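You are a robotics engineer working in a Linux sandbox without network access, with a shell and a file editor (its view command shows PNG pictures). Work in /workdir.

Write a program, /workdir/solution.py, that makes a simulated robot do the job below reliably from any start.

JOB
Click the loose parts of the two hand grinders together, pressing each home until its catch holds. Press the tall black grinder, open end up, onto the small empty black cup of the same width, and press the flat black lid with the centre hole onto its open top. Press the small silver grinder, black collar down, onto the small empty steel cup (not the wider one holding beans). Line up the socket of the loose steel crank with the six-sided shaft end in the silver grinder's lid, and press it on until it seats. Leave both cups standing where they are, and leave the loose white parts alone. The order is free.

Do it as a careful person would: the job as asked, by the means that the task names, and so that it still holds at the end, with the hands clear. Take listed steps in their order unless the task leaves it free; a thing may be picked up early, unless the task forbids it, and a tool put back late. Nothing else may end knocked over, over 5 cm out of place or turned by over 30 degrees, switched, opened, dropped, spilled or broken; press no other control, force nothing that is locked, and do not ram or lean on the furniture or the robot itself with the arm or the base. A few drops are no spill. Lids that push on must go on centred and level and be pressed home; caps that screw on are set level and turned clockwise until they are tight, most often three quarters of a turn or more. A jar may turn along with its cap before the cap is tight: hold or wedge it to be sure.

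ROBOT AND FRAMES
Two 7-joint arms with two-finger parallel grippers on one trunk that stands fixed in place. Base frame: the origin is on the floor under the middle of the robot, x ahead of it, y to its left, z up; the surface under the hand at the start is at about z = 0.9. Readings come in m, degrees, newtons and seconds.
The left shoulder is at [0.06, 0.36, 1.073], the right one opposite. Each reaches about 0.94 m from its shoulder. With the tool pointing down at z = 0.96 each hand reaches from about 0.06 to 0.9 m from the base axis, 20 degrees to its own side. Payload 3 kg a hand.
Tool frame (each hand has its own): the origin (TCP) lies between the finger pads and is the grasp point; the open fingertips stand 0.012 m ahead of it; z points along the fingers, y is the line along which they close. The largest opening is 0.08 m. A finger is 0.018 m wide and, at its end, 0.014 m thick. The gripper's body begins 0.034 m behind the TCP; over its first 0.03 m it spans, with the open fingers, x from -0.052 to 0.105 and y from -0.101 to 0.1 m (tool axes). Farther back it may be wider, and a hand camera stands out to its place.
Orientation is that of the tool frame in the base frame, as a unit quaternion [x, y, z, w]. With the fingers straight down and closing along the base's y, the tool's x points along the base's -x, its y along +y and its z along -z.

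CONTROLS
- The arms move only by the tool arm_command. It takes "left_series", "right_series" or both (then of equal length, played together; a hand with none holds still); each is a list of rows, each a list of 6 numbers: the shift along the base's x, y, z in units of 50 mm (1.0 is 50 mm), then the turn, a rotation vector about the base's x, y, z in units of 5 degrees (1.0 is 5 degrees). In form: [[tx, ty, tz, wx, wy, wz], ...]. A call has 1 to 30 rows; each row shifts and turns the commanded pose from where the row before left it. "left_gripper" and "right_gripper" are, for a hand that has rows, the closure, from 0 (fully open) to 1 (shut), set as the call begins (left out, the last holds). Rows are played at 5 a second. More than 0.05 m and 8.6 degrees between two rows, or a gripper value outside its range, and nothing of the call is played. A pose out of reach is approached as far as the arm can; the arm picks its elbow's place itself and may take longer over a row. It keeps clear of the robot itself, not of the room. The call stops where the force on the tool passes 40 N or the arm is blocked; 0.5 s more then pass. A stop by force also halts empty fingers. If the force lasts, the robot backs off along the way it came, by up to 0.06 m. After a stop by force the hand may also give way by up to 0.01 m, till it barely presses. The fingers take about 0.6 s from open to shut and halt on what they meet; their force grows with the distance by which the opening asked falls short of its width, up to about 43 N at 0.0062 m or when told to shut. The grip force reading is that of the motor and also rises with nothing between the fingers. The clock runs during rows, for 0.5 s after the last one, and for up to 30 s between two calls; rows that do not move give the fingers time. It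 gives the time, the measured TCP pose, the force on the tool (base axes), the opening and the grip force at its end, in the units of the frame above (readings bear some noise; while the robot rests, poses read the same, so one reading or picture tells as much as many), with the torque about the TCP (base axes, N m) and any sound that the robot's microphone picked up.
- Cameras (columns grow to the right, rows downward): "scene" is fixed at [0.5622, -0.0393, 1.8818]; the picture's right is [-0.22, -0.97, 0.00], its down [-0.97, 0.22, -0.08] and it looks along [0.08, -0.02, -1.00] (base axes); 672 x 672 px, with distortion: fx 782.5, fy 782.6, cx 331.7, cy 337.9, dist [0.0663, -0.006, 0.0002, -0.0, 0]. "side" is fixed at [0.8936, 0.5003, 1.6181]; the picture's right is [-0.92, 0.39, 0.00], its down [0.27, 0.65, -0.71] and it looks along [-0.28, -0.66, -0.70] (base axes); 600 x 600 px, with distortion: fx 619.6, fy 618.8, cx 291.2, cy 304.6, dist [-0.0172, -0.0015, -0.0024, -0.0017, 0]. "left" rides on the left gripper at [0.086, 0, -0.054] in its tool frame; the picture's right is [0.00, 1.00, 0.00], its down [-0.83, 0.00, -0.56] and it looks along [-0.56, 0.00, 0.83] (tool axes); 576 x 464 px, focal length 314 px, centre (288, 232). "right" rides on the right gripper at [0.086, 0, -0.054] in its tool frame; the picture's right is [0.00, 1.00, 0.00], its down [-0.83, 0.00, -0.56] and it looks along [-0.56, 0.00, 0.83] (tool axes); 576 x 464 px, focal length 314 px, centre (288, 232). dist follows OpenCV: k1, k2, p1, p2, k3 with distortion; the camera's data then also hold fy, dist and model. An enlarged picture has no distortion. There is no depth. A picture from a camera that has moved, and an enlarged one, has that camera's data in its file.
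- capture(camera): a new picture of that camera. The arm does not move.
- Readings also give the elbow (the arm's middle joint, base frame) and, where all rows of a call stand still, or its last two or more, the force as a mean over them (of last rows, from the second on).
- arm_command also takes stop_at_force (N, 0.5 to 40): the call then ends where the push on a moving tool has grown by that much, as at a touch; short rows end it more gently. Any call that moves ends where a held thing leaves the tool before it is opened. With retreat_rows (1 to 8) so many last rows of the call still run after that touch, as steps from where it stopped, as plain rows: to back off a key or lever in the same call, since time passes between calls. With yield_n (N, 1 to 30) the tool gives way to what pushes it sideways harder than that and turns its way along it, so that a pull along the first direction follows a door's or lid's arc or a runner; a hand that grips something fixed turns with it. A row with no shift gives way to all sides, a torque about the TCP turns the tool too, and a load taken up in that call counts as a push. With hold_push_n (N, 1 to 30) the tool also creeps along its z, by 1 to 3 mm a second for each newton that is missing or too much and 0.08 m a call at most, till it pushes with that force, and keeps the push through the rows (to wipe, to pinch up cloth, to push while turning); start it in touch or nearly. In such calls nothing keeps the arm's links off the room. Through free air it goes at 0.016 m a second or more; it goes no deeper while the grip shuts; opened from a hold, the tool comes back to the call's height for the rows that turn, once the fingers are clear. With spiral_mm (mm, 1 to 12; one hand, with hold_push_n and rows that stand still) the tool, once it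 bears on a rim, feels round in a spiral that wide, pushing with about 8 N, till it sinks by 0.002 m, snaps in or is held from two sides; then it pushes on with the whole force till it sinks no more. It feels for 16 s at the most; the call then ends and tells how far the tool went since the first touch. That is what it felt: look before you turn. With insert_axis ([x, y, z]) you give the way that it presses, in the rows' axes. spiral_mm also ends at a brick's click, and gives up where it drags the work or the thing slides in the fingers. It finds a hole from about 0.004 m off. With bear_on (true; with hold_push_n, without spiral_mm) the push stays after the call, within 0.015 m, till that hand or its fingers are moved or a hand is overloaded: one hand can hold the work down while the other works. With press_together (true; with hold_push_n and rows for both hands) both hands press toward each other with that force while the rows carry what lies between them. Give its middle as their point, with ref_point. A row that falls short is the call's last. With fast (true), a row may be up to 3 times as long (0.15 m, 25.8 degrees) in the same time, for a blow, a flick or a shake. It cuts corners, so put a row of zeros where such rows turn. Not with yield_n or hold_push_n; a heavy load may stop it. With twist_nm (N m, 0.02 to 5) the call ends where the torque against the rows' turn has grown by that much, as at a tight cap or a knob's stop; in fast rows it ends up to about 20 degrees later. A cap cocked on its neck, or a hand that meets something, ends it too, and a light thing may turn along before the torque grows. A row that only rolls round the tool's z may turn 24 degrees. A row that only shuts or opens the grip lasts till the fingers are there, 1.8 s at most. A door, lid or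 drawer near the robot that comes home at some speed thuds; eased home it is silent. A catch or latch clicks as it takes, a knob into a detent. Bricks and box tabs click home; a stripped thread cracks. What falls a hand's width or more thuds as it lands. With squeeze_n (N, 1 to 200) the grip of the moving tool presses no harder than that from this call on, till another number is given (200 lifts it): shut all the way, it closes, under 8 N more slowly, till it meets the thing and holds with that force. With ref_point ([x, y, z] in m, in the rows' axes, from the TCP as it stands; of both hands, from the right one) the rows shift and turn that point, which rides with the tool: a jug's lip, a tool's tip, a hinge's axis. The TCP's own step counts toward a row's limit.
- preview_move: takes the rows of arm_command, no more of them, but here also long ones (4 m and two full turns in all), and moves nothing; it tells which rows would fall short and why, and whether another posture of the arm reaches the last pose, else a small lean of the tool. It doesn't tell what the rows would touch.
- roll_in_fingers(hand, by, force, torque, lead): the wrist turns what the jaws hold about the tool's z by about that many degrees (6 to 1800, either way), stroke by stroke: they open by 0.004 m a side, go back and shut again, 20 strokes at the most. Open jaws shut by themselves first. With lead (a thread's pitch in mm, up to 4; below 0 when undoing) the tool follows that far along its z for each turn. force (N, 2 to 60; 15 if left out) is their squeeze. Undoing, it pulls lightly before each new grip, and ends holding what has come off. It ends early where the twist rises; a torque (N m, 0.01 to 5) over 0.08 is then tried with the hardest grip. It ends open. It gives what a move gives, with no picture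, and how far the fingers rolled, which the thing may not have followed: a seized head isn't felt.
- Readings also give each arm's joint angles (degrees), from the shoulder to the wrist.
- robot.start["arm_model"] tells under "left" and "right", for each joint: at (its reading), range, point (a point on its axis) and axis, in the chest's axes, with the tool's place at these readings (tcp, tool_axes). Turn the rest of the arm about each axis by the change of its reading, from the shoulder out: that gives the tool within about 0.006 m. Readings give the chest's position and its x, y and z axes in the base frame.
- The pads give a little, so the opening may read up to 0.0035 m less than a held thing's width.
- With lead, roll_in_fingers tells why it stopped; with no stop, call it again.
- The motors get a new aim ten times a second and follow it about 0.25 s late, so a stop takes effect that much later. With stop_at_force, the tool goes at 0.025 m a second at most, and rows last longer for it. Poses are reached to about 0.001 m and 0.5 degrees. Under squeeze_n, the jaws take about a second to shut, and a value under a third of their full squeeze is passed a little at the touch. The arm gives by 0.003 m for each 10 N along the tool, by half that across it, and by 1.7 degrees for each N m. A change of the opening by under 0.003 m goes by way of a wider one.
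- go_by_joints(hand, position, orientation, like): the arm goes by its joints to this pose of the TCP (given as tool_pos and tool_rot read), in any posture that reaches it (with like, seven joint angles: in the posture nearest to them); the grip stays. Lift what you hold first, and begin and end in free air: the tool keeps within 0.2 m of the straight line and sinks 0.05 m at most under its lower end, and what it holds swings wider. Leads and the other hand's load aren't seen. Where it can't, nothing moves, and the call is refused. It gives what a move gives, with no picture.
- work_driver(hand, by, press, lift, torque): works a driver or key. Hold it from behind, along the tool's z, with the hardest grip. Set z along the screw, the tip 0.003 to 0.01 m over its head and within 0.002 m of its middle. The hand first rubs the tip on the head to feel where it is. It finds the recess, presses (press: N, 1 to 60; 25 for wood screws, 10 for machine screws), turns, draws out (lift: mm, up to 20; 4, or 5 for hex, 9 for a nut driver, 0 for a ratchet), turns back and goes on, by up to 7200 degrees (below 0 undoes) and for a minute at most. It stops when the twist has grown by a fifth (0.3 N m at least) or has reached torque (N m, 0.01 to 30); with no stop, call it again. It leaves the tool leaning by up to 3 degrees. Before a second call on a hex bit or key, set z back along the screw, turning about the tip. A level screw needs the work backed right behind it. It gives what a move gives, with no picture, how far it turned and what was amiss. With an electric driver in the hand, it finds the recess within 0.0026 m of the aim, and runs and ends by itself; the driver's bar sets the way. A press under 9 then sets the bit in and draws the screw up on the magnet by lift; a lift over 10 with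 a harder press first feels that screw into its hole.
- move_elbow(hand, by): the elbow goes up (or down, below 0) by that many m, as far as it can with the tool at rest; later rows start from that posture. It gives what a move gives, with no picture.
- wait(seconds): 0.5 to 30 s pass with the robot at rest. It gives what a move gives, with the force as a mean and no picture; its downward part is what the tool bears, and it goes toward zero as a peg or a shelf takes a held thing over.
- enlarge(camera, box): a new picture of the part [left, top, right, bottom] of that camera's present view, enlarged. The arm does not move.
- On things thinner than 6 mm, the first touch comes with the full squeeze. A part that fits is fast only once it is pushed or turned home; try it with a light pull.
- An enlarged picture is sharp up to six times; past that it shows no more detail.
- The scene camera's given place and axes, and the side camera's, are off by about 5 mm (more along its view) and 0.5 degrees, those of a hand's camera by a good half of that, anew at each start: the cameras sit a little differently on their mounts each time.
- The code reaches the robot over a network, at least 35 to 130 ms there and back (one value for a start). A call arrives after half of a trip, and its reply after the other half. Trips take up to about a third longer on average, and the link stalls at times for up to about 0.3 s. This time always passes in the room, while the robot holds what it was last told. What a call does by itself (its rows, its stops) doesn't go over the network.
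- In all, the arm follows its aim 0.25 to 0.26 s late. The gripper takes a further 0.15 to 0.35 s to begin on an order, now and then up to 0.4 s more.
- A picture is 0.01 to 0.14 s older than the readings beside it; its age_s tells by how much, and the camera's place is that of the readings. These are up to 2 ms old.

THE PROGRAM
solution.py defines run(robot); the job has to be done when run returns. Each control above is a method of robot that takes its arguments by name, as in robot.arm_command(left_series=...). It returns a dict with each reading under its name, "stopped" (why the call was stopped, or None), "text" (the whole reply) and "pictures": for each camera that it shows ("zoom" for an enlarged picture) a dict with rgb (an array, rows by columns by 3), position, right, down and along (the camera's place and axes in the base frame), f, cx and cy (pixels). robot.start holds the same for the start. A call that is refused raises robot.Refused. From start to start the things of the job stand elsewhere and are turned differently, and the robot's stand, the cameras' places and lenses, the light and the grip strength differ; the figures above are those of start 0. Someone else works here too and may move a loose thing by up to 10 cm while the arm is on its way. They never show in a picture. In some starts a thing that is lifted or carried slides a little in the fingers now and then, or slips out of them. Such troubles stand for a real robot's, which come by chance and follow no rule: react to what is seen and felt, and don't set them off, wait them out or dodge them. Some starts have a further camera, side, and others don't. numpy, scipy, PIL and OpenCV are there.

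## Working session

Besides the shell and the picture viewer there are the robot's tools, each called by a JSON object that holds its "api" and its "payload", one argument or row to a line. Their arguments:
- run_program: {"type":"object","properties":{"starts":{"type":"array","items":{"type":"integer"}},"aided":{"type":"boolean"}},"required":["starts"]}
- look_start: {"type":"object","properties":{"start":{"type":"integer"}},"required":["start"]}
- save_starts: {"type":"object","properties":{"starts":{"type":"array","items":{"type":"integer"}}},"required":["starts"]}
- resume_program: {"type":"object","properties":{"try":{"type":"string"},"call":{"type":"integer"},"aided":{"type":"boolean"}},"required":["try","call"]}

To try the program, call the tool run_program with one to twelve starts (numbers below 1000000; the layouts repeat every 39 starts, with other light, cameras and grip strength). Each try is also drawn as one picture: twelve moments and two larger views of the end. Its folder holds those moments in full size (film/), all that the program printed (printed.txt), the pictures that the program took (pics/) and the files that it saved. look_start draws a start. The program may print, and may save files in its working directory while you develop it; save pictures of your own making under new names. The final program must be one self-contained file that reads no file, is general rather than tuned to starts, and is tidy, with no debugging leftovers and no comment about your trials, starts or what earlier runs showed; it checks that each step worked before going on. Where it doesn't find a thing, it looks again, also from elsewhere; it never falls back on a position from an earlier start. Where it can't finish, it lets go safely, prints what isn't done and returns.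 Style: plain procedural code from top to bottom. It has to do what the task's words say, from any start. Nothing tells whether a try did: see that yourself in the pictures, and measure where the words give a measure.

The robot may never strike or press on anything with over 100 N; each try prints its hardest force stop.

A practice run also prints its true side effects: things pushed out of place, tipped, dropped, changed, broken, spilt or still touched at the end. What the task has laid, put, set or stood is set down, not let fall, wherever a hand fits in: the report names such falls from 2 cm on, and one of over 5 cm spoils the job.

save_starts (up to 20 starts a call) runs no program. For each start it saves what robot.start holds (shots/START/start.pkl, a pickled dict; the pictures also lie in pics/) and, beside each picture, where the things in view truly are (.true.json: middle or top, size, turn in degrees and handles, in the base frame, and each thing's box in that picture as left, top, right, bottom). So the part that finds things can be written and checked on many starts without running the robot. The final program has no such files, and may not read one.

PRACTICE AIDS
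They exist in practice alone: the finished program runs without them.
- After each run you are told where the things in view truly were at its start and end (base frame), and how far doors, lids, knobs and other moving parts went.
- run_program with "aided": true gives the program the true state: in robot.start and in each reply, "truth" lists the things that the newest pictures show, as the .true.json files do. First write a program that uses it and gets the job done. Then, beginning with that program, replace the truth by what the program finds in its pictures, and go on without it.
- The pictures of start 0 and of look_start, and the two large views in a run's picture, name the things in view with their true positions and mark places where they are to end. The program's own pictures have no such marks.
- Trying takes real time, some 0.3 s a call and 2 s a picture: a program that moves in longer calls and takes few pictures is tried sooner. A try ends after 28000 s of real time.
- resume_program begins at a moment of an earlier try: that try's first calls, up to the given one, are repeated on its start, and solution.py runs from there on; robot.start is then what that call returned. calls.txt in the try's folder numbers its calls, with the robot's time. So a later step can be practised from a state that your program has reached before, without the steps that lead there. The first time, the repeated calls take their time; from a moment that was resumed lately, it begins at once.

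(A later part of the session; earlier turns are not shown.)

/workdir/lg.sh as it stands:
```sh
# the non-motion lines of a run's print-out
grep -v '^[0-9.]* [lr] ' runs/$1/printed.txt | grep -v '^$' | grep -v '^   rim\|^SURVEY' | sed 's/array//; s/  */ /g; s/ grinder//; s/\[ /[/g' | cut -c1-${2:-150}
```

{"api": "run_program", "payload": {
  "starts": [1,2,3,4,5,6,7,8]
}}

```text
start 1: the program ran to its end; ended at 1104 s after 461 calls; force stops 0; side effects: grinder crank tipped; tall grinder cup tipped; tall grinder tipped; tall grinder cup was pushed out of place; picture: runs/024_start1/film.png
truly, at the start (base frame, m): tall grinder catch cup middle [0.67, 0.304, 0.926], turned -69.0 degrees; tall coffee grinder middle [0.81, 0.01, 0.973], turned 90.0 degrees; small grinder catch cup middle [0.698, -0.343, 0.926], turned 19.0 degrees; small grinder hex drive middle [0.79, -0.25, 0.998], turned 90.0 degrees; small grinder lid middle [0.79, -0.25, 1.0], turned 90.0 degrees; small grinder crank handle middle [0.66, -0.131, 0.902], turned 90.0 degrees; small coffee grinder middle [0.79, -0.25, 0.961], turned 90.0 degrees; small grinder crank knob middle [0.66, -0.08, 0.923], turned to -0.0 degrees (shut 0.0, open 360.0); plunger middle [0.699, 0.455, 1.023], turned 110.0 degrees; tall grinder shaft middle [0.81, 0.01, 0.957], turned to -0.0 degrees (shut 0.0, open 360.0); tall grinder lid middle [0.77, 0.28, 0.906], turned 90.0 degrees; tall grinder ring burr middle [0.81, 0.01, 0.918], turned 90.0 degrees; tall grinder cone burr middle [0.81, 0.01, 0.918], turned 90.0 degrees; coffee press middle [0.69, 0.48, 0.986], turned 110.0 degrees; glass succulent planter middle [0.69, -0.56, 0.942], turned 90.0 degrees
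truly, at the end (base frame, m): tall grinder catch cup middle [0.708, 0.37, 0.924], turned 111.0 degrees; tall coffee grinder middle [0.83, 0.381, 0.924], turned -91.0 degrees; small grinder catch cup middle [0.698, -0.343, 0.926], turned 20.0 degrees; small grinder hex drive middle [0.698, -0.343, 1.027], turned 78.0 degrees; small grinder lid middle [0.698, -0.343, 1.03], turned 78.0 degrees; plunger middle [0.699, 0.455, 1.023], turned 110.0 degrees; small coffee grinder middle [0.698, -0.343, 0.99], turned 78.0 degrees; coffee press middle [0.69, 0.48, 0.986], turned 110.0 degrees
truly, parts that move: small grinder crank knob turns from 0 (shut) to 360 (open) degrees: -0 at the start, -0 to 253.4 on the way, 253.4 at the end; tall grinder shaft turns from 0 (shut) to 360 (open) degrees: -0 at the start, -0 to -0 on the way, 0 at the end; kitchen scale tare button slides from 0 (shut) to 2 (open) mm: -0 at the start, -0 to -0 on the way, -0 at the end

start 2: the program ran to its end; ended at 1460 s after 625 calls; force stops 0; side effects: tall grinder tipped; picture: runs/024_start2/film.png
truly, at the start (base frame, m): tall grinder catch cup middle [0.894, 0.157, 0.926], turned -88.0 degrees; tall coffee grinder middle [0.76, 0.06, 0.973], turned 90.0 degrees; small grinder catch cup middle [0.881, -0.245, 0.926], turned -164.0 degrees; small grinder hex drive middle [0.74, -0.2, 0.998], turned 90.0 degrees; small grinder lid middle [0.74, -0.2, 1.0], turned 90.0 degrees; tall grinder shaft middle [0.76, 0.06, 0.957], turned to -0.0 degrees (shut 0.0, open 360.0); small grinder crank knob middle [0.61, -0.03, 0.923], turned to -0.0 degrees (shut 0.0, open 360.0); small coffee grinder middle [0.74, -0.2, 0.961], turned 90.0 degrees; plunger middle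 [0.649, 0.505, 1.023], turned 110.0 degrees; small grinder crank handle middle [0.61, -0.081, 0.902], turned 90.0 degrees; tall grinder lid middle [0.72, 0.33, 0.906], turned 90.0 degrees; glass succulent planter middle [0.64, -0.51, 0.942], turned 90.0 degrees
truly, at the end (base frame, m): tall grinder catch cup middle [0.915, 0.251, 0.926], turned -92.0 degrees; tall coffee grinder middle [0.82, 0.146, 0.924], turned 150.0 degrees; small grinder catch cup middle [0.881, -0.245, 0.926], turned -164.0 degrees; small grinder hex drive middle [0.881, -0.245, 1.027], turned 90.0 degrees; plunger middle [0.649, 0.505, 1.023], turned 110.0 degrees; coffee press middle [0.64, 0.53, 0.986], turned 110.0 degrees; glass succulent planter middle [0.64, -0.51, 0.942], turned 90.0 degrees
truly, parts that move: tall grinder shaft turns from 0 (shut) to 360 (open) degrees: -0 at the start, -0 to -0 on the way, -0 at the end; small grinder crank knob turns from 0 (shut) to 360 (open) degrees: -0 at the start, -9 to 79.2 on the way, 76.3 at the end; kitchen scale tare button slides from 0 (shut) to 2 (open) mm: -0 at the start, -0 to -0 on the way, -0 at the end; small grinder shaft turns from 0 (shut) to 360 (open) degrees: -0 at the start, -0 to 0.1 on the way, 0.1 at the end

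start 3: the program ran to its end; ended at 2154 s after 1281 calls; force stops 0; side effects: none; picture: runs/024_start3/film.png
truly, at the start (base frame, m): tall grinder catch cup middle [0.786, 0.103, 0.926], turned 44.0 degrees; tall coffee grinder middle [0.76, 0.01, 0.973], turned 90.0 degrees; small grinder catch cup middle [0.694, -0.333, 0.926], turned 87.0 degrees; small grinder hex drive middle [0.74, -0.25, 0.998], turned 90.0 degrees; small grinder lid middle [0.74, -0.25, 1.0], turned 90.0 degrees; plunger middle [0.649, 0.455, 1.023], turned 110.0 degrees; small coffee grinder middle [0.74, -0.25, 0.961], turned 90.0 degrees; small grinder crank handle middle [0.61, -0.131, 0.902], turned 90.0 degrees; small grinder crank knob middle [0.61, -0.08, 0.923], turned to -0.0 degrees (shut 0.0, open 360.0); tall grinder lid middle [0.72, 0.28, 0.906], turned 90.0 degrees; tall grinder shaft middle [0.76, 0.01, 0.957], turned to -0.0 degrees (shut 0.0, open 360.0); coffee press middle [0.64, 0.48, 0.986], turned 110.0 degrees; tall grinder ring burr middle [0.76, 0.01, 0.918], turned 90.0 degrees; tall grinder cone burr middle [0.76, 0.01, 0.918], turned 90.0 degrees; glass succulent planter middle [0.64, -0.56, 0.942], turned 90.0 degrees; kitchen scale middle [0.94, 0.36, 0.909], turned 90.0 degrees
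truly, at the end (base frame, m): tall grinder catch cup middle [0.786, 0.103, 0.926], turned 44.0 degrees; tall coffee grinder middle [0.786, 0.103, 1.002], turned 90.0 degrees; small grinder catch cup middle [0.698, -0.334, 0.926], turned 87.0 degrees; small grinder hex drive middle [0.698, -0.334, 1.027], turned 78.0 degrees; plunger middle [0.649, 0.455, 1.023], turned 110.0 degrees; small grinder lid middle [0.698, -0.334, 1.03], turned 78.0 degrees; coffee press middle [0.64, 0.48, 0.986], turned 110.0 degrees; small grinder crank handle middle [0.735, -0.365, 1.037], turned -40.0 degrees; small coffee grinder middle [0.698, -0.334, 0.99], turned 78.0 degrees; small grinder crank knob middle [0.77, -0.395, 1.067], turned to -0.5 degrees (shut 0.0, open 360.0)
truly, parts that move: small grinder crank knob turns from 0 (shut) to 360 (open) degrees: -0 at the start, -0.5 to -0 on the way, -0.5 at the end; tall grinder shaft turns from 0 (shut) to 360 (open) degrees: -0 at the start, -0 to -0 on the way, -0 at the end

start 4: the program ran to its end; ended at 1097 s after 417 calls; force stops 0; side effects: none; picture: runs/024_start4/film.png
truly, at the start (base frame, m): tall grinder catch cup middle [0.758, 0.186, 0.926], turned 44.0 degrees; tall coffee grinder middle [0.76, 0.01, 0.973], turned 90.0 degrees; small grinder catch cup middle [0.891, -0.283, 0.926], turned -32.0 degrees; small grinder hex drive middle [0.74, -0.25, 0.998], turned 90.0 degrees; small grinder lid middle [0.74, -0.25, 1.0], turned 90.0 degrees; small coffee grinder middle [0.74, -0.25, 0.961], turned 90.0 degrees; small grinder crank knob middle [0.61, -0.08, 0.923], turned to -0.0 degrees (shut 0.0, open 360.0); small grinder crank handle middle [0.61, -0.131, 0.902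], turned 90.0 degrees; glass succulent planter middle [0.64, -0.56, 0.942], turned 90.0 degrees; tall grinder shaft middle [0.76, 0.01, 0.957], turned to -0.0 degrees (shut 0.0, open 360.0); plunger middle [0.649, 0.455, 1.023], turned 110.0 degrees; tall grinder ring burr middle [0.76, 0.01, 0.918], turned 90.0 degrees; tall grinder cone burr middle [0.76, 0.01, 0.918], turned 90.0 degrees; tall grinder lid middle [0.72, 0.28, 0.906], turned 90.0 degrees
truly, at the end (base frame, m): tall grinder catch cup middle [0.726, 0.121, 0.926], turned 47.0 degrees; tall coffee grinder middle [0.76, 0.01, 0.973], turned 90.0 degrees; small grinder catch cup middle [0.891, -0.283, 0.926], turned -32.0 degrees; small grinder hex drive middle [0.891, -0.283, 1.027], turned 66.0 degrees; plunger middle [0.649, 0.455, 1.023], turned 110.0 degrees; coffee press middle [0.64, 0.48, 0.986], turned 110.0 degrees
truly, parts that move: small grinder crank knob turns from 0 (shut) to 360 (open) degrees: -0 at the start, -0 to -0 on the way, -0 at the end; tall grinder shaft turns from 0 (shut) to 360 (open) degrees: -0 at the start, -0 to -0 on the way, -0 at the end; kitchen scale tare button slides from 0 (shut) to 2 (open) mm: -0 at the start, -0 to -0 on the way, -0 at the end; small grinder shaft turns from 0 (shut) to 360 (open) degrees: -0 at the start, -0 to -0 on the way, -0 at the end

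start 5: the program ran to its end; ended at 2843 s after 1702 calls; force stops 0; side effects: none; picture: runs/024_start5/film.png
truly, at the start (base frame, m): tall grinder catch cup middle [0.805, 0.278, 0.926], turned -154.0 degrees; tall coffee grinder middle [0.76, 0.06, 0.973], turned 90.0 degrees; small grinder catch cup middle [0.81, -0.278, 0.926], turned 0.0 degrees; small grinder lid middle [0.74, -0.2, 1.0], turned 90.0 degrees; small coffee grinder middle [0.74, -0.2, 0.961], turned 90.0 degrees; plunger middle [0.649, 0.505, 1.023], turned 110.0 degrees; glass succulent planter middle [0.64, -0.51, 0.942], turned 90.0 degrees; small grinder crank handle middle [0.61, -0.081, 0.902], turned 90.0 degrees; tall grinder lid middle [0.72, 0.33, 0.906], turned 90.0 degrees; small grinder crank knob middle [0.61, -0.03, 0.923], turned to -0.0 degrees (shut 0.0, open 360.0); coffee press middle [0.64, 0.53, 0.986], turned 110.0 degrees; tall grinder ring burr middle [0.76, 0.06, 0.918], turned 90.0 degrees; tall grinder cone burr middle [0.76, 0.06, 0.918], turned 90.0 degrees; small grinder click washer middle [0.875, -0.092, 0.902], turned 105.0 degrees
truly, at the end (base frame, m): tall grinder catch cup middle [0.805, 0.277, 0.926], turned -154.0 degrees; tall coffee grinder middle [0.805, 0.277, 1.002], turned 150.0 degrees; small grinder catch cup middle [0.807, -0.277, 0.926], turned 0.0 degrees; plunger middle [0.649, 0.505, 1.023], turned 110.0 degrees; coffee press middle [0.64, 0.53, 0.986], turned 110.0 degrees; glass succulent planter middle [0.64, -0.51, 0.942], turned 90.0 degrees
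truly, parts that move: small grinder crank knob turns from 0 (shut) to 360 (open) degrees: -0 at the start, -127.1 to 0.1 on the way, -126.8 at the end; tall grinder shaft turns from 0 (shut) to 360 (open) degrees: -0 at the start, -0 to -0 on the way, 0 at the end; small grinder shaft turns from 0 (shut) to 360 (open) degrees: -0 at the start, -0 to -0 on the way, -0 at the end; tall grinder burr spring slides from 0 (shut) to 2 (open) mm: 0 at the start, 0 to 0 on the way, 0 at the end

start 6: the program ran to its end; ended at 940 s after 524 calls; force stops 0; side effects: none; picture: runs/024_start6/film.png
truly, at the start (base frame, m): tall grinder catch cup middle [0.678, 0.114, 0.926], turned 131.0 degrees; tall coffee grinder middle [0.71, 0.01, 0.973], turned 90.0 degrees; small grinder catch cup middle [0.614, -0.041, 0.926], turned -116.0 degrees; small grinder hex drive middle [0.69, -0.25, 0.998], turned 90.0 degrees; small grinder lid middle [0.69, -0.25, 1.0], turned 90.0 degrees; small grinder crank handle middle [0.56, -0.131, 0.902], turned 90.0 degrees; small grinder crank knob middle [0.56, -0.08, 0.923], turned to -0.0 degrees (shut 0.0, open 360.0); small coffee grinder middle [0.69, -0.25, 0.961], turned 90.0 degrees; tall grinder shaft middle [0.71, 0.01, 0.957], turned to -0.0 degrees (shut 0.0, open 360.0); tall grinder lid middle [0.67, 0.28, 0.906], turned 90.0 degrees; coffee press middle [0.59, 0.48, 0.986], turned 110.0 degrees; small grinder click washer middle [0.826, -0.141, 0.902], turned 105.0 degrees; glass succulent planter middle [0.59, -0.56, 0.942], turned 90.0 degrees
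truly, at the end (base frame, m): tall grinder catch cup middle [0.678, 0.114, 0.926], turned 131.0 degrees; tall coffee grinder middle [0.678, 0.114, 1.002], turned 90.0 degrees; small grinder catch cup middle [0.614, -0.04, 0.926], turned -116.0 degrees; small grinder hex drive middle [0.614, -0.039, 1.027], turned 102.0 degrees; plunger middle [0.599, 0.455, 1.023], turned 110.0 degrees; coffee press middle [0.59, 0.48, 0.986], turned 110.0 degrees; tall grinder lid middle [0.678, 0.114, 1.054], turned -102.0 degrees; glass succulent planter middle [0.59, -0.56, 0.942], turned 90.0 degrees
truly, parts that move: small grinder crank knob turns from 0 (shut) to 360 (open) degrees: -0 at the start, -0.2 to -0 on the way, -0.1 at the end; tall grinder shaft turns from 0 (shut) to 360 (open) degrees: -0 at the start, -0 to -0 on the way, -0 at the end; kitchen scale tare button slides from 0 (shut) to 2 (open) mm: -0 at the start, -0 to -0 on the way, -0 at the end; small grinder shaft turns from 0 (shut) to 360 (open) degrees: -0 at the start, -0 to -0 on the way, 0 at the end

start 7: the program ran to its end; ended at 764 s after 345 calls; force stops 0; side effects: none; picture: runs/024_start7/film.png
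truly, at the start (base frame, m): tall grinder catch cup middle [0.733, 0.101, 0.926], turned -56.0 degrees; tall coffee grinder middle [0.81, 0.01, 0.973], turned 90.0 degrees; small grinder catch cup middle [0.67, -0.317, 0.926], turned -87.0 degrees; small grinder hex drive middle [0.79, -0.25, 0.998], turned 90.0 degrees; small grinder lid middle [0.79, -0.25, 1.0], turned 90.0 degrees; small grinder crank handle middle [0.66, -0.131, 0.902], turned 90.0 degrees; small grinder crank knob middle [0.66, -0.08, 0.923], turned to -0.0 degrees (shut 0.0, open 360.0); small coffee grinder middle [0.79, -0.25, 0.961], turned 90.0 degrees; tall grinder shaft middle [0.81, 0.01, 0.957], turned to -0.0 degrees (shut 0.0, open 360.0); tall grinder lid middle [0.77, 0.28, 0.906], turned 90.0 degrees; plunger middle [0.699, 0.455, 1.023], turned 110.0 degrees; glass succulent planter middle [0.69, -0.56, 0.942], turned 90.0 degrees
truly, at the end (base frame, m): tall grinder catch cup middle [0.733, 0.103, 0.926], turned -57.0 degrees; tall coffee grinder middle [0.733, 0.103, 1.002], turned 90.0 degrees; small grinder catch cup middle [0.669, -0.317, 0.926], turned -87.0 degrees; small grinder hex drive middle [0.67, -0.317, 1.027], turned 78.0 degrees; small grinder lid middle [0.67, -0.317, 1.03], turned 78.0 degrees; plunger middle [0.699, 0.455, 1.023], turned 110.0 degrees; small coffee grinder middle [0.67, -0.317, 0.99], turned 78.0 degrees; small grinder crank handle middle [0.715, -0.301, 1.037], turned 19.0 degrees; small grinder crank knob middle [0.759, -0.286, 1.067], turned to 0.3 degrees (shut 0.0, open 360.0); coffee press middle [0.69, 0.48, 0.986], turned 110.0 degrees
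truly, parts that move: small grinder crank knob turns from 0 (shut) to 360 (open) degrees: -0 at the start, -0 to 0.3 on the way, 0.3 at the end; tall grinder shaft turns from 0 (shut) to 360 (open) degrees: -0 at the start, -0 to -0 on the way, 0 at the end

start 8: the program ran to its end; ended at 841 s after 480 calls; force stops 0; side effects: none; picture: runs/024_start8/film.png
truly, at the start (base frame, m): tall grinder catch cup middle [0.782, 0.175, 0.926], turned -112.0 degrees; tall coffee grinder middle [0.71, -0.04, 0.973], turned 90.0 degrees; small grinder catch cup middle [0.79, -0.255, 0.926], turned 18.0 degrees; small grinder hex drive middle [0.69, -0.3, 0.998], turned 90.0 degrees; small grinder lid middle [0.69, -0.3, 1.0], turned 90.0 degrees; small coffee grinder middle [0.69, -0.3, 0.961], turned 90.0 degrees; small grinder crank handle middle [0.56, -0.181, 0.902], turned 90.0 degrees; small grinder crank knob middle [0.56, -0.13, 0.923], turned to -0.0 degrees (shut 0.0, open 360.0); plunger middle [0.599, 0.405, 1.023], turned 110.0 degrees; tall grinder shaft middle [0.71, -0.04, 0.957], turned to -0.0 degrees (shut 0.0, open 360.0); tall grinder lid middle [0.67, 0.23, 0.906], turned 90.0 degrees; coffee press middle [0.59, 0.43, 0.986], turned 110.0 degrees; small grinder click washer middle [0.825, -0.192, 0.902], turned 105.0 degrees; tall grinder ring burr middle [0.71, -0.04, 0.918], turned 90.0 degrees; tall grinder cone burr middle [0.71, -0.04, 0.918], turned 90.0 degrees; small grinder adjustment nut middle [0.855, -0.212, 0.903], turned 130.0 degrees
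truly, at the end (base frame, m): tall grinder catch cup middle [0.782, 0.175, 0.926], turned -112.0 degrees; tall coffee grinder middle [0.782, 0.175, 1.002], turned 126.0 degrees; small grinder catch cup middle [0.791, -0.255, 0.926], turned 18.0 degrees; small grinder hex drive middle [0.791, -0.255, 1.027], turned 87.0 degrees; plunger middle [0.599, 0.405, 1.023], turned 110.0 degrees; coffee press middle [0.59, 0.43, 0.986], turned 110.0 degrees
truly, parts that move: small grinder crank knob turns from 0 (shut) to 360 (open) degrees: -0 at the start, -0 to 0.1 on the way, 0.1 at the end; tall grinder shaft turns from 0 (shut) to 360 (open) degrees: -0 at the start, -0 to -0 on the way, -0 at the end; kitchen scale tare button slides from 0 (shut) to 2 (open) mm: -0 at the start, -0 to -0 on the way, -0 at the end; small grinder shaft turns from 0 (shut) to 360 (open) degrees: -0 at the start, -0 to -0 on the way, -0 at the end; tall grinder burr spring slides from 0 (shut) to 2 (open) mm: 0 at the start, 0 to 0 on the way, 0 at the end
```

```bash
cd /workdir; for s in 1 2; do echo == $s; sh lg.sh 024_start$s 130 | grep -v '^ found\|^ top' ; done
```

```text
== 1
 cal right steel cup [698.31 -342.66 951.84 23.45 -0.77 0.81 -0.09 -3.85 0.92 1.32] 0.287
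 lying crank 18 [660.24 -178.24 915.15] [90. 11.4 -0. ] 0.7 [0.69 0.7 0.69 0.21 0.26 0.35 0.27 0.27 0.27 0.25 0.25 0.25 0.24 0.27 
PLAN black left 30 13 62 None
 cal left black cup [669.77 304.09 952.22 23.6 -2.34 1.05 2.66 5.18 -3.55 -0.31] 0.293
 again black 31 [0.35 0.02 0. ] 0.0 0.61 0.59
 grip black 32 tip [-0.24 0.32 -0.09] turn [0.1 0.2 0.1] 0.68 0.58 []
 grip black 33 tip [1.09 -0.3 -15.57] turn [-0.1 -0.3 -0.1] 0.36 0.11 []
SLID
 grip black 34 tip [-0.84 -0.14 -11.26] turn [-0.1 1.1 -0. ] 0.72 0.37 []
SLID
 grip black 35 tip [-0.24 0.24 -2.79] turn [0.1 0.1 -0. ] 0.73 0.21 []
SLID
 grip black 36 tip [-0.02 0.11 0.01] turn [0.1 0. -0. ] 0.74 0.73 []
 again black cup 37 [-0.29 -0.51 0. ] 0.0 0.2 0.1
FEEL black [-0. -0. 0.] [0.9 0.8 15.4]
FEEL black [-0. -0. 0.] [0.1 0.5 15.4]
FEEL black [-0. -0.2 0. ] [0.3 -0.2 15.5]
FEEL black [-0.4 -0.2 0. ] [0.4 0.4 15.4]
ERR the black slipped out of the fingers
solution.py:1030: UserWarning: Gimbal lock detected. Setting third angle to zero since it is not possible to uniquely determine al
 find_lying(robot, name, (heights > 0) & ~state["clutter"])
 lying black 48 [787.14 400.91 923.5 ] [21.1 90. 0. ] 0.11 [0.09 0.03 0.08 0.11 0.04 0.07]
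 lying crank 50 [660.23 -178.04 915.01] [90. 11.4 0. ] 0.72 [0.7 0.71 0.7 0.21 0.24 0.32 0.28 0.28 0.27 0.26 0.27 0.27 0.25 0.27 0
PLAN silver right 5 3 28 None
 again silver 56 [0.39 -0.05 0. ] 0.0 0.67 0.42
 grip silver 57 tip [-0.37 0.25 0.51] turn [0.2 0.4 0. ] 0.6 0.43 []
 grip silver 58 tip [0.13 0.31 0.22] turn [0.2 -0.2 -0. ] 0.7 0.65 []
 again steel cup 59 [-0.62 -0.18 0. ] 0.0 0.43 0.28
FEEL silver [-0. -0. 0.] [0.4 -0.6 -0.5]
PRESS 12 [698.2 -343.1 1016.3] 1
LEFT silver [0.4 -0.7 -0.5]
DONE silver
PLAN crank right 0 3 23 None
 shaft 17.9 0.86 []
 lying crank 62 [660.43 -178.49 915.26] [90.2 11.4 0. ] 0.75 [0.74 0.75 0.74]
 again crank 64 [-0.05 0.2 0. ] 0.1 0.76 0.7
 grip crank 65 tip [-0.22 -0.03 0.2 ] turn [0.1 0.2 -0. ] 0.43 0.41 []
ERR the crank slipped out of the fingers
 lying black 76 [787.18 401.03 923.04] [21.1 90. 0. ] 0.11 [0.1 0.04 0.07 0.09 0.03 0.09]
 lying crank 78 [664.87 -234.52 914.42] [71.2 11.4 0. ] 0.73 [0.71 0.72 0.71 0.2 0.27 0.32 0.24 0.25 0.21 0.23 0.23 0.25 0.25 0.33
PLAN crank right -5 6 26 None
 shaft 17.4 0.8 []
 lying crank 82 [664.9 -234.35 914.42] [71.4 11.4 0. ] 0.68 [0.66 0.68 0.67]
 again crank 84 [-0.03 0.91 0. ] 0.1 0.67 0.44
 grip crank 85 tip [1.4 -0.03 0.32] turn [0.1 -2. 0.2] 0.43 0.2 []
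ERR the crank slipped out of the fingers
 lying black 96 [786.61 400.59 923.56] [21.2 90. 0. ] 0.11 [0.11 0.1 0.07 0.08 0.06 0.08]
ERR no viewpoint is in reach
 lying crank 108 [864.15 279.42 914.75] [86. 11.4 0. ] 0.33 [0.26 0.18 0.14 0.22 0.22 0.28 0.2 0.25 0.3 0.24 0.24 0.28 0.24 0.25 0
ERR no loose part can be reached
 lying black 120 [781.59 381.89 925.05] [18.4 90. 0. ] 0.15 [0.09 0.07 0.12 0.12 0.09 0.09]
ERR no loose part can be reached
 lying crank 132 [590.78 -181.73 906.28] [-21.5 -2.5 -89. ] 0.68 [0.66 0.67 0.66 0.3 0.31 0.31 0.18 0.18 0.13 0.03 0.06 0.07 0.08 
 again crank 134 [-1.2 0.65 0. ] 0.0 0.7 0.57
ERR the crank has been turned over and has to be found again
 lying black 145 [671.24 357.69 922.14] [-158.3 90. 0. ] 0.14 [0.12 0.06 0.09 0.09 0.09 0.12]
 lying crank 147 [752.18 -179.84 915.52] [-179.4 11.4 0. ] 0.68 [0.66 0.68 0.67 0.15 0.32 0.28 0.26 0.26 0.26 0.2 0.2 0.18 0.14 0.
PLAN crank right 5 9 29 None
 shaft 18.3 0.69 []
 lying crank 151 [752.82 -179.51 914.57] [-178.8 11.4 0. ] 0.62 [0.59 0.6 0.59]
 again crank 153 [-1.15 -0.03 0. ] 0.1 0.54 0.4
 grip crank 154 tip [1.02 -0.13 0.5 ] turn [-0. -0.6 -0.1] 0.4 0.3 []
ERR the crank slipped out of the fingers
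not done: the black is not on the black cup
not done: the crank is not on the silver
not done: the lid is not on the black
END {'crank', 'black', 'lid'} 8 1 
== 2
 cal right silver [739.98 -199.94 1006.4 23.24 -1.42 -1.53 0.27 2.85 -7.34 3.9 ] 0.382
 lying crank 18 [610.38 -128.6 914.51] [90. 11.4 0. ] 0.68 [0.62 0.63 0.61 0.21 0.21 0.27 0.25 0.25 0.24 0.24 0.24 0.2 0.23 0.24 0
PLAN silver right 30 13 84 None
 again silver 24 [0.11 0.11 0. ] 0.0 0.67 0.64
 grip silver 25 tip [-0.25 -0.43 0.27] turn [-0.2 0. 0.1] 0.52 0.35 []
 grip silver 26 tip [-0.07 -0.17 0.32] turn [-0.2 -0.3 -0. ] 0.58 0.52 []
 again steel cup 27 [-0.2 0.06 0. ] 0.0 0.46 0.39
FEEL silver [-0. -0. 0.] [0. -0.2 15.8]
FEEL silver [-0.1 0.3 0. ] [0.3 0.5 15.9]
FEEL silver [-0.5 0.1 0. ] [-0.5 0.8 0.5]
PRESS 12 [879.9 -244.6 1018.7] 1
LEFT silver [-0.7 0.5 0.6]
DONE silver
PLAN black left 35 21 71 None
 cal left lid [720. 329.98 912.02 23.22 -1.79 2.88 3.59 0.31 -5.17 3.59] 0.502
ERR the black cup is not where it was seen
 lying crank 46 [610.11 -128.5 915.55] [90. 11.4 0. ] 0.67 [0.63 0.64 0.64 0.21 0.28 0.29 0.26 0.25 0.24 0.23 0.23 0.2 0.22 0.24 0
PLAN black left 35 22 74 None
 again black 52 [0.68 -0.25 0. ] 0.0 0.56 0.48
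 grip black 53 tip [0.08 0.07 -0.15] turn [0. 0.2 -0. ] 0.65 0.52 []
ERR the black slipped out of the fingers
 lying crank 64 [610.07 -128.44 915.19] [90. 11.4 0. ] 0.66 [0.64 0.66 0.65 0.24 0.28 0.29 0.26 0.26 0.25 0.25 0.25 0.22 0.24 0.26
PLAN crank right 30 17 37 None
 shaft -31.6 0.63 []
 lying crank 68 [610.28 -128.56 914.02] [90. 11.4 -0. ] 0.68 [0.65 0.66 0.65]
 again crank 70 [-0.5 1.19 0. ] 0.1 0.53 0.25
 grip crank 71 tip [1.22 0.01 0.71] turn [-0. -0.4 -0.1] 0.46 0.27 []
ERR the crank slipped out of the fingers
 lying crank 82 [579.04 -161.87 907.43] [78.8 -2.5 -89. ] 0.62 [0.27 0.28 0.3 0.52 0.53 0.52 0.18 0.17 0.17 0.12 0.07 0.12 0.21 0.
 again crank 84 [0.25 0.24 0. ] 0.0 0.58 0.47
ERR the crank has been turned over and has to be found again
 lying crank 95 [696.36 -140.78 915.36] [-142. 11.4 0. ] 0.68 [0.65 0.65 0.64 0.16 0.19 0.24 0.2 0.19 0.16 0.19 0.26 0.26 0.14 0.1
PLAN crank left -20 43 167 [0.7 -0.14]
 lying crank 97 [696.18 -140.77 914.8 ] [-142. 11.4 0. ] 0.64 [0.62 0.63 0.62]
 again crank 99 [-0.18 -0.27 0. ] 0.3 0.65 0.54
 grip crank 100 tip [0.18 0.16 0.14] turn [-0. -0. -0.1] 0.44 0.37 []
 grip crank 101 tip [-2.86 0.05 2.42] turn [-0. 5.2 0.2] 0.51 0.45 []
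PLAN crank right -25 43 63 None
 shaft -28.9 0.83 []
 lying crank 104 [745.85 -159.68 914.6 ] [155.7 11. 0. ] 0.62 [0.61 0.62 0.61]
 again crank 106 [-0.21 -0.39 0. ] 0.3 0.68 0.5
 grip crank 107 tip [-0.14 0.1 0.2 ] turn [-0.1 0.6 0.2] 0.44 0.36 []
 grip crank 108 tip [-3.36 0.11 3.53] turn [0. 5.4 -0. ] 0.47 0.45 []
 again silver 109 [0. -0.18 0. ] 0.0 0.77 0.61
FEEL crank [-0. -0. 0.] [0.5 0.4 10.7]
FEEL crank [-0.1 -0.1 0. ] [-0.1 0.3 10.4]
FEEL crank [-0. -0.4 0. ] [-0.3 -0.2 10.6]
FEEL crank [0.3 -0.5 0. ] [0.1 0.2 10.2]
FEEL crank [0.3 -0.6 0. ] [0.4 -1. 10.6]
FEEL crank [0.6 -0.3 0. ] [0.9 -0.3 10.7]
FEEL crank [-0.5 -0.6 0. ] [-0.9 -0.1 10.2]
FEEL crank [-0.3 -0.7 0. ] [0.1 -0.6 10.5]
FEEL crank [-0.5 0.9 0. ] [-0.4 0.8 10.2]
FEEL crank [-0.7 -0.9 0. ] [-0.3 -0.3 10.3]
FEEL crank [0.6 1.1 0. ] [0.8 1.5 10.6]
FEEL crank [-0.7 -1. 0. ] [-1.3 -1.1 10.9]
FEEL crank [1.1 0.5 0. ] [1.2 0.7 10.5]
FEEL crank [-0.4 -1.2 0. ] [-0.8 -0.9 10.6]
 grip crank 110 tip [-5.75 -0.09 3.12] turn [0.1 10.8 -0.2] 0.52 0.23 []
SLID
 grip crank 111 tip [-0.44 -0.16 0.46] turn [0.1 0.2 -0.2] 0.53 0.4 []
SLID
 grip crank 112 tip [3.16 0.35 -3.49] turn [0. -1.3 -0.1] 0.54 0.52 []
ERR the crank cannot be brought to its seat in this grip
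solution.py:1030: UserWarning: Gimbal lock detected. Setting third angle to zero since it is not possible to uniquely determine al
 find_lying(robot, name, (heights > 0) & ~state["clutter"])
 lying black 123 [785.35 -230.12 921.66] [-49.6 90. 0. ] 0.1 [0.02 0.07 0.08 0.09 0.08 0.05]
 lying crank 125 [708.42 -165.24 915.25] [-47.2 11.4 0. ] 0.66 [0.65 0.65 0.64 0.18 0.18 0.26 0.22 0.22 0.2 0.22 0.22 0.23 0.2 0.2
PLAN crank right 35 23 43 None
 shaft 28.7 0.66 []
 lying crank 129 [708.7 -164.72 914.52] [-47.6 11.4 -0. ] 0.65 [0.62 0.63 0.62]
 again crank 131 [0.55 -0.42 0. ] 0.2 0.59 0.5
 grip crank 132 tip [1. 0.13 0.07] turn [0.1 -0.5 -0.2] 0.54 0.35 []
ERR the crank slipped out of the fingers
 lying black 143 [781.79 -217.22 921.99] [-44.3 90. 0. ] 0.1 [0.03 0.06 0.07 0.09 0.05 0.05]
 lying crank 145 [706.25 -162.02 914.89] [-46.8 11.4 0. ] 0.65 [0.64 0.65 0.64 0.18 0.23 0.29 0.22 0.23 0.23 0.2 0.19 0.17 0.2 0.3
PLAN crank right 35 20 40 None
 shaft -30.6 0.69 []
 lying crank 149 [706.48 -161.82 915.03] [-47.2 11.4 0. ] 0.68 [0.67 0.68 0.67]
 again crank 151 [-0.35 0.61 0. ] 0.1 0.57 0.48
 grip crank 152 tip [-0.23 0.09 0.03] turn [-0.1 -0.2 0.1] 0.46 0.37 []
ERR the crank slipped out of the fingers
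 lying black 163 [696.58 -141.27 919.73] [134.5 90. 0. ] 0.09 [0.07 0.07 0.07 0.07 0.06 0.05]
 lying crank 165 [702.43 -160.51 915.29] [-46.1 11.4 0. ] 0.66 [0.64 0.65 0.64 0.2 0.21 0.28 0.23 0.23 0.25 0.2 0.19 0.19 0.22 0.3
PLAN crank right 35 20 40 None
 shaft 29.8 0.74 []
 lying crank 169 [703.18 -160.37 914.88] [-46.3 11.4 0. ] 0.66 [0.65 0.66 0.65]
 again crank 171 [-0.55 0.15 0. ] 0.0 0.57 0.38
 grip crank 172 tip [0.05 0.08 0.2 ] turn [-0. -0.3 0.1] 0.52 0.36 []
 grip crank 173 tip [-6.89 0.25 1.07] turn [0.2 3.6 -0. ] 0.48 0.42 []
 again silver 174 [-1.69 -0.92 0. ] 0.0 0.4 0.14
 shaft -20.9 0.4 []
 grip crank 175 tip [1.77 0.01 -0.55] turn [-0.1 1.6 0. ] 0.55 0.38 []
SLID
 grip crank 176 tip [0.03 0.01 -0.06] turn [0. -0.1 -0.1] 0.51 0.5 []
 again silver 177 [0.75 1.53 0. ] 0.0 0.41 0.11
 shaft 14.6 0.43 []
 grip crank 178 tip [-3.46 -0.09 0.34] turn [0.1 7.8 -0.1] 0.5 0.08 []
SLID
 grip crank 179 tip [-1.31 -0.01 -0.06] turn [0. 4.6 0.1] 0.46 0.14 []
SLID
 grip crank 180 tip [11.88 -0.51 0.51] turn [-0.2 -1.5 0. ] 0.37 0.32 []
ERR the crank cannot be brought to its seat in this grip
not done: the black is not on the black cup
not done: the crank is not on the silver
not done: the lid is not on the black
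END {'black', 'crank', 'lid'} 8 1 
```

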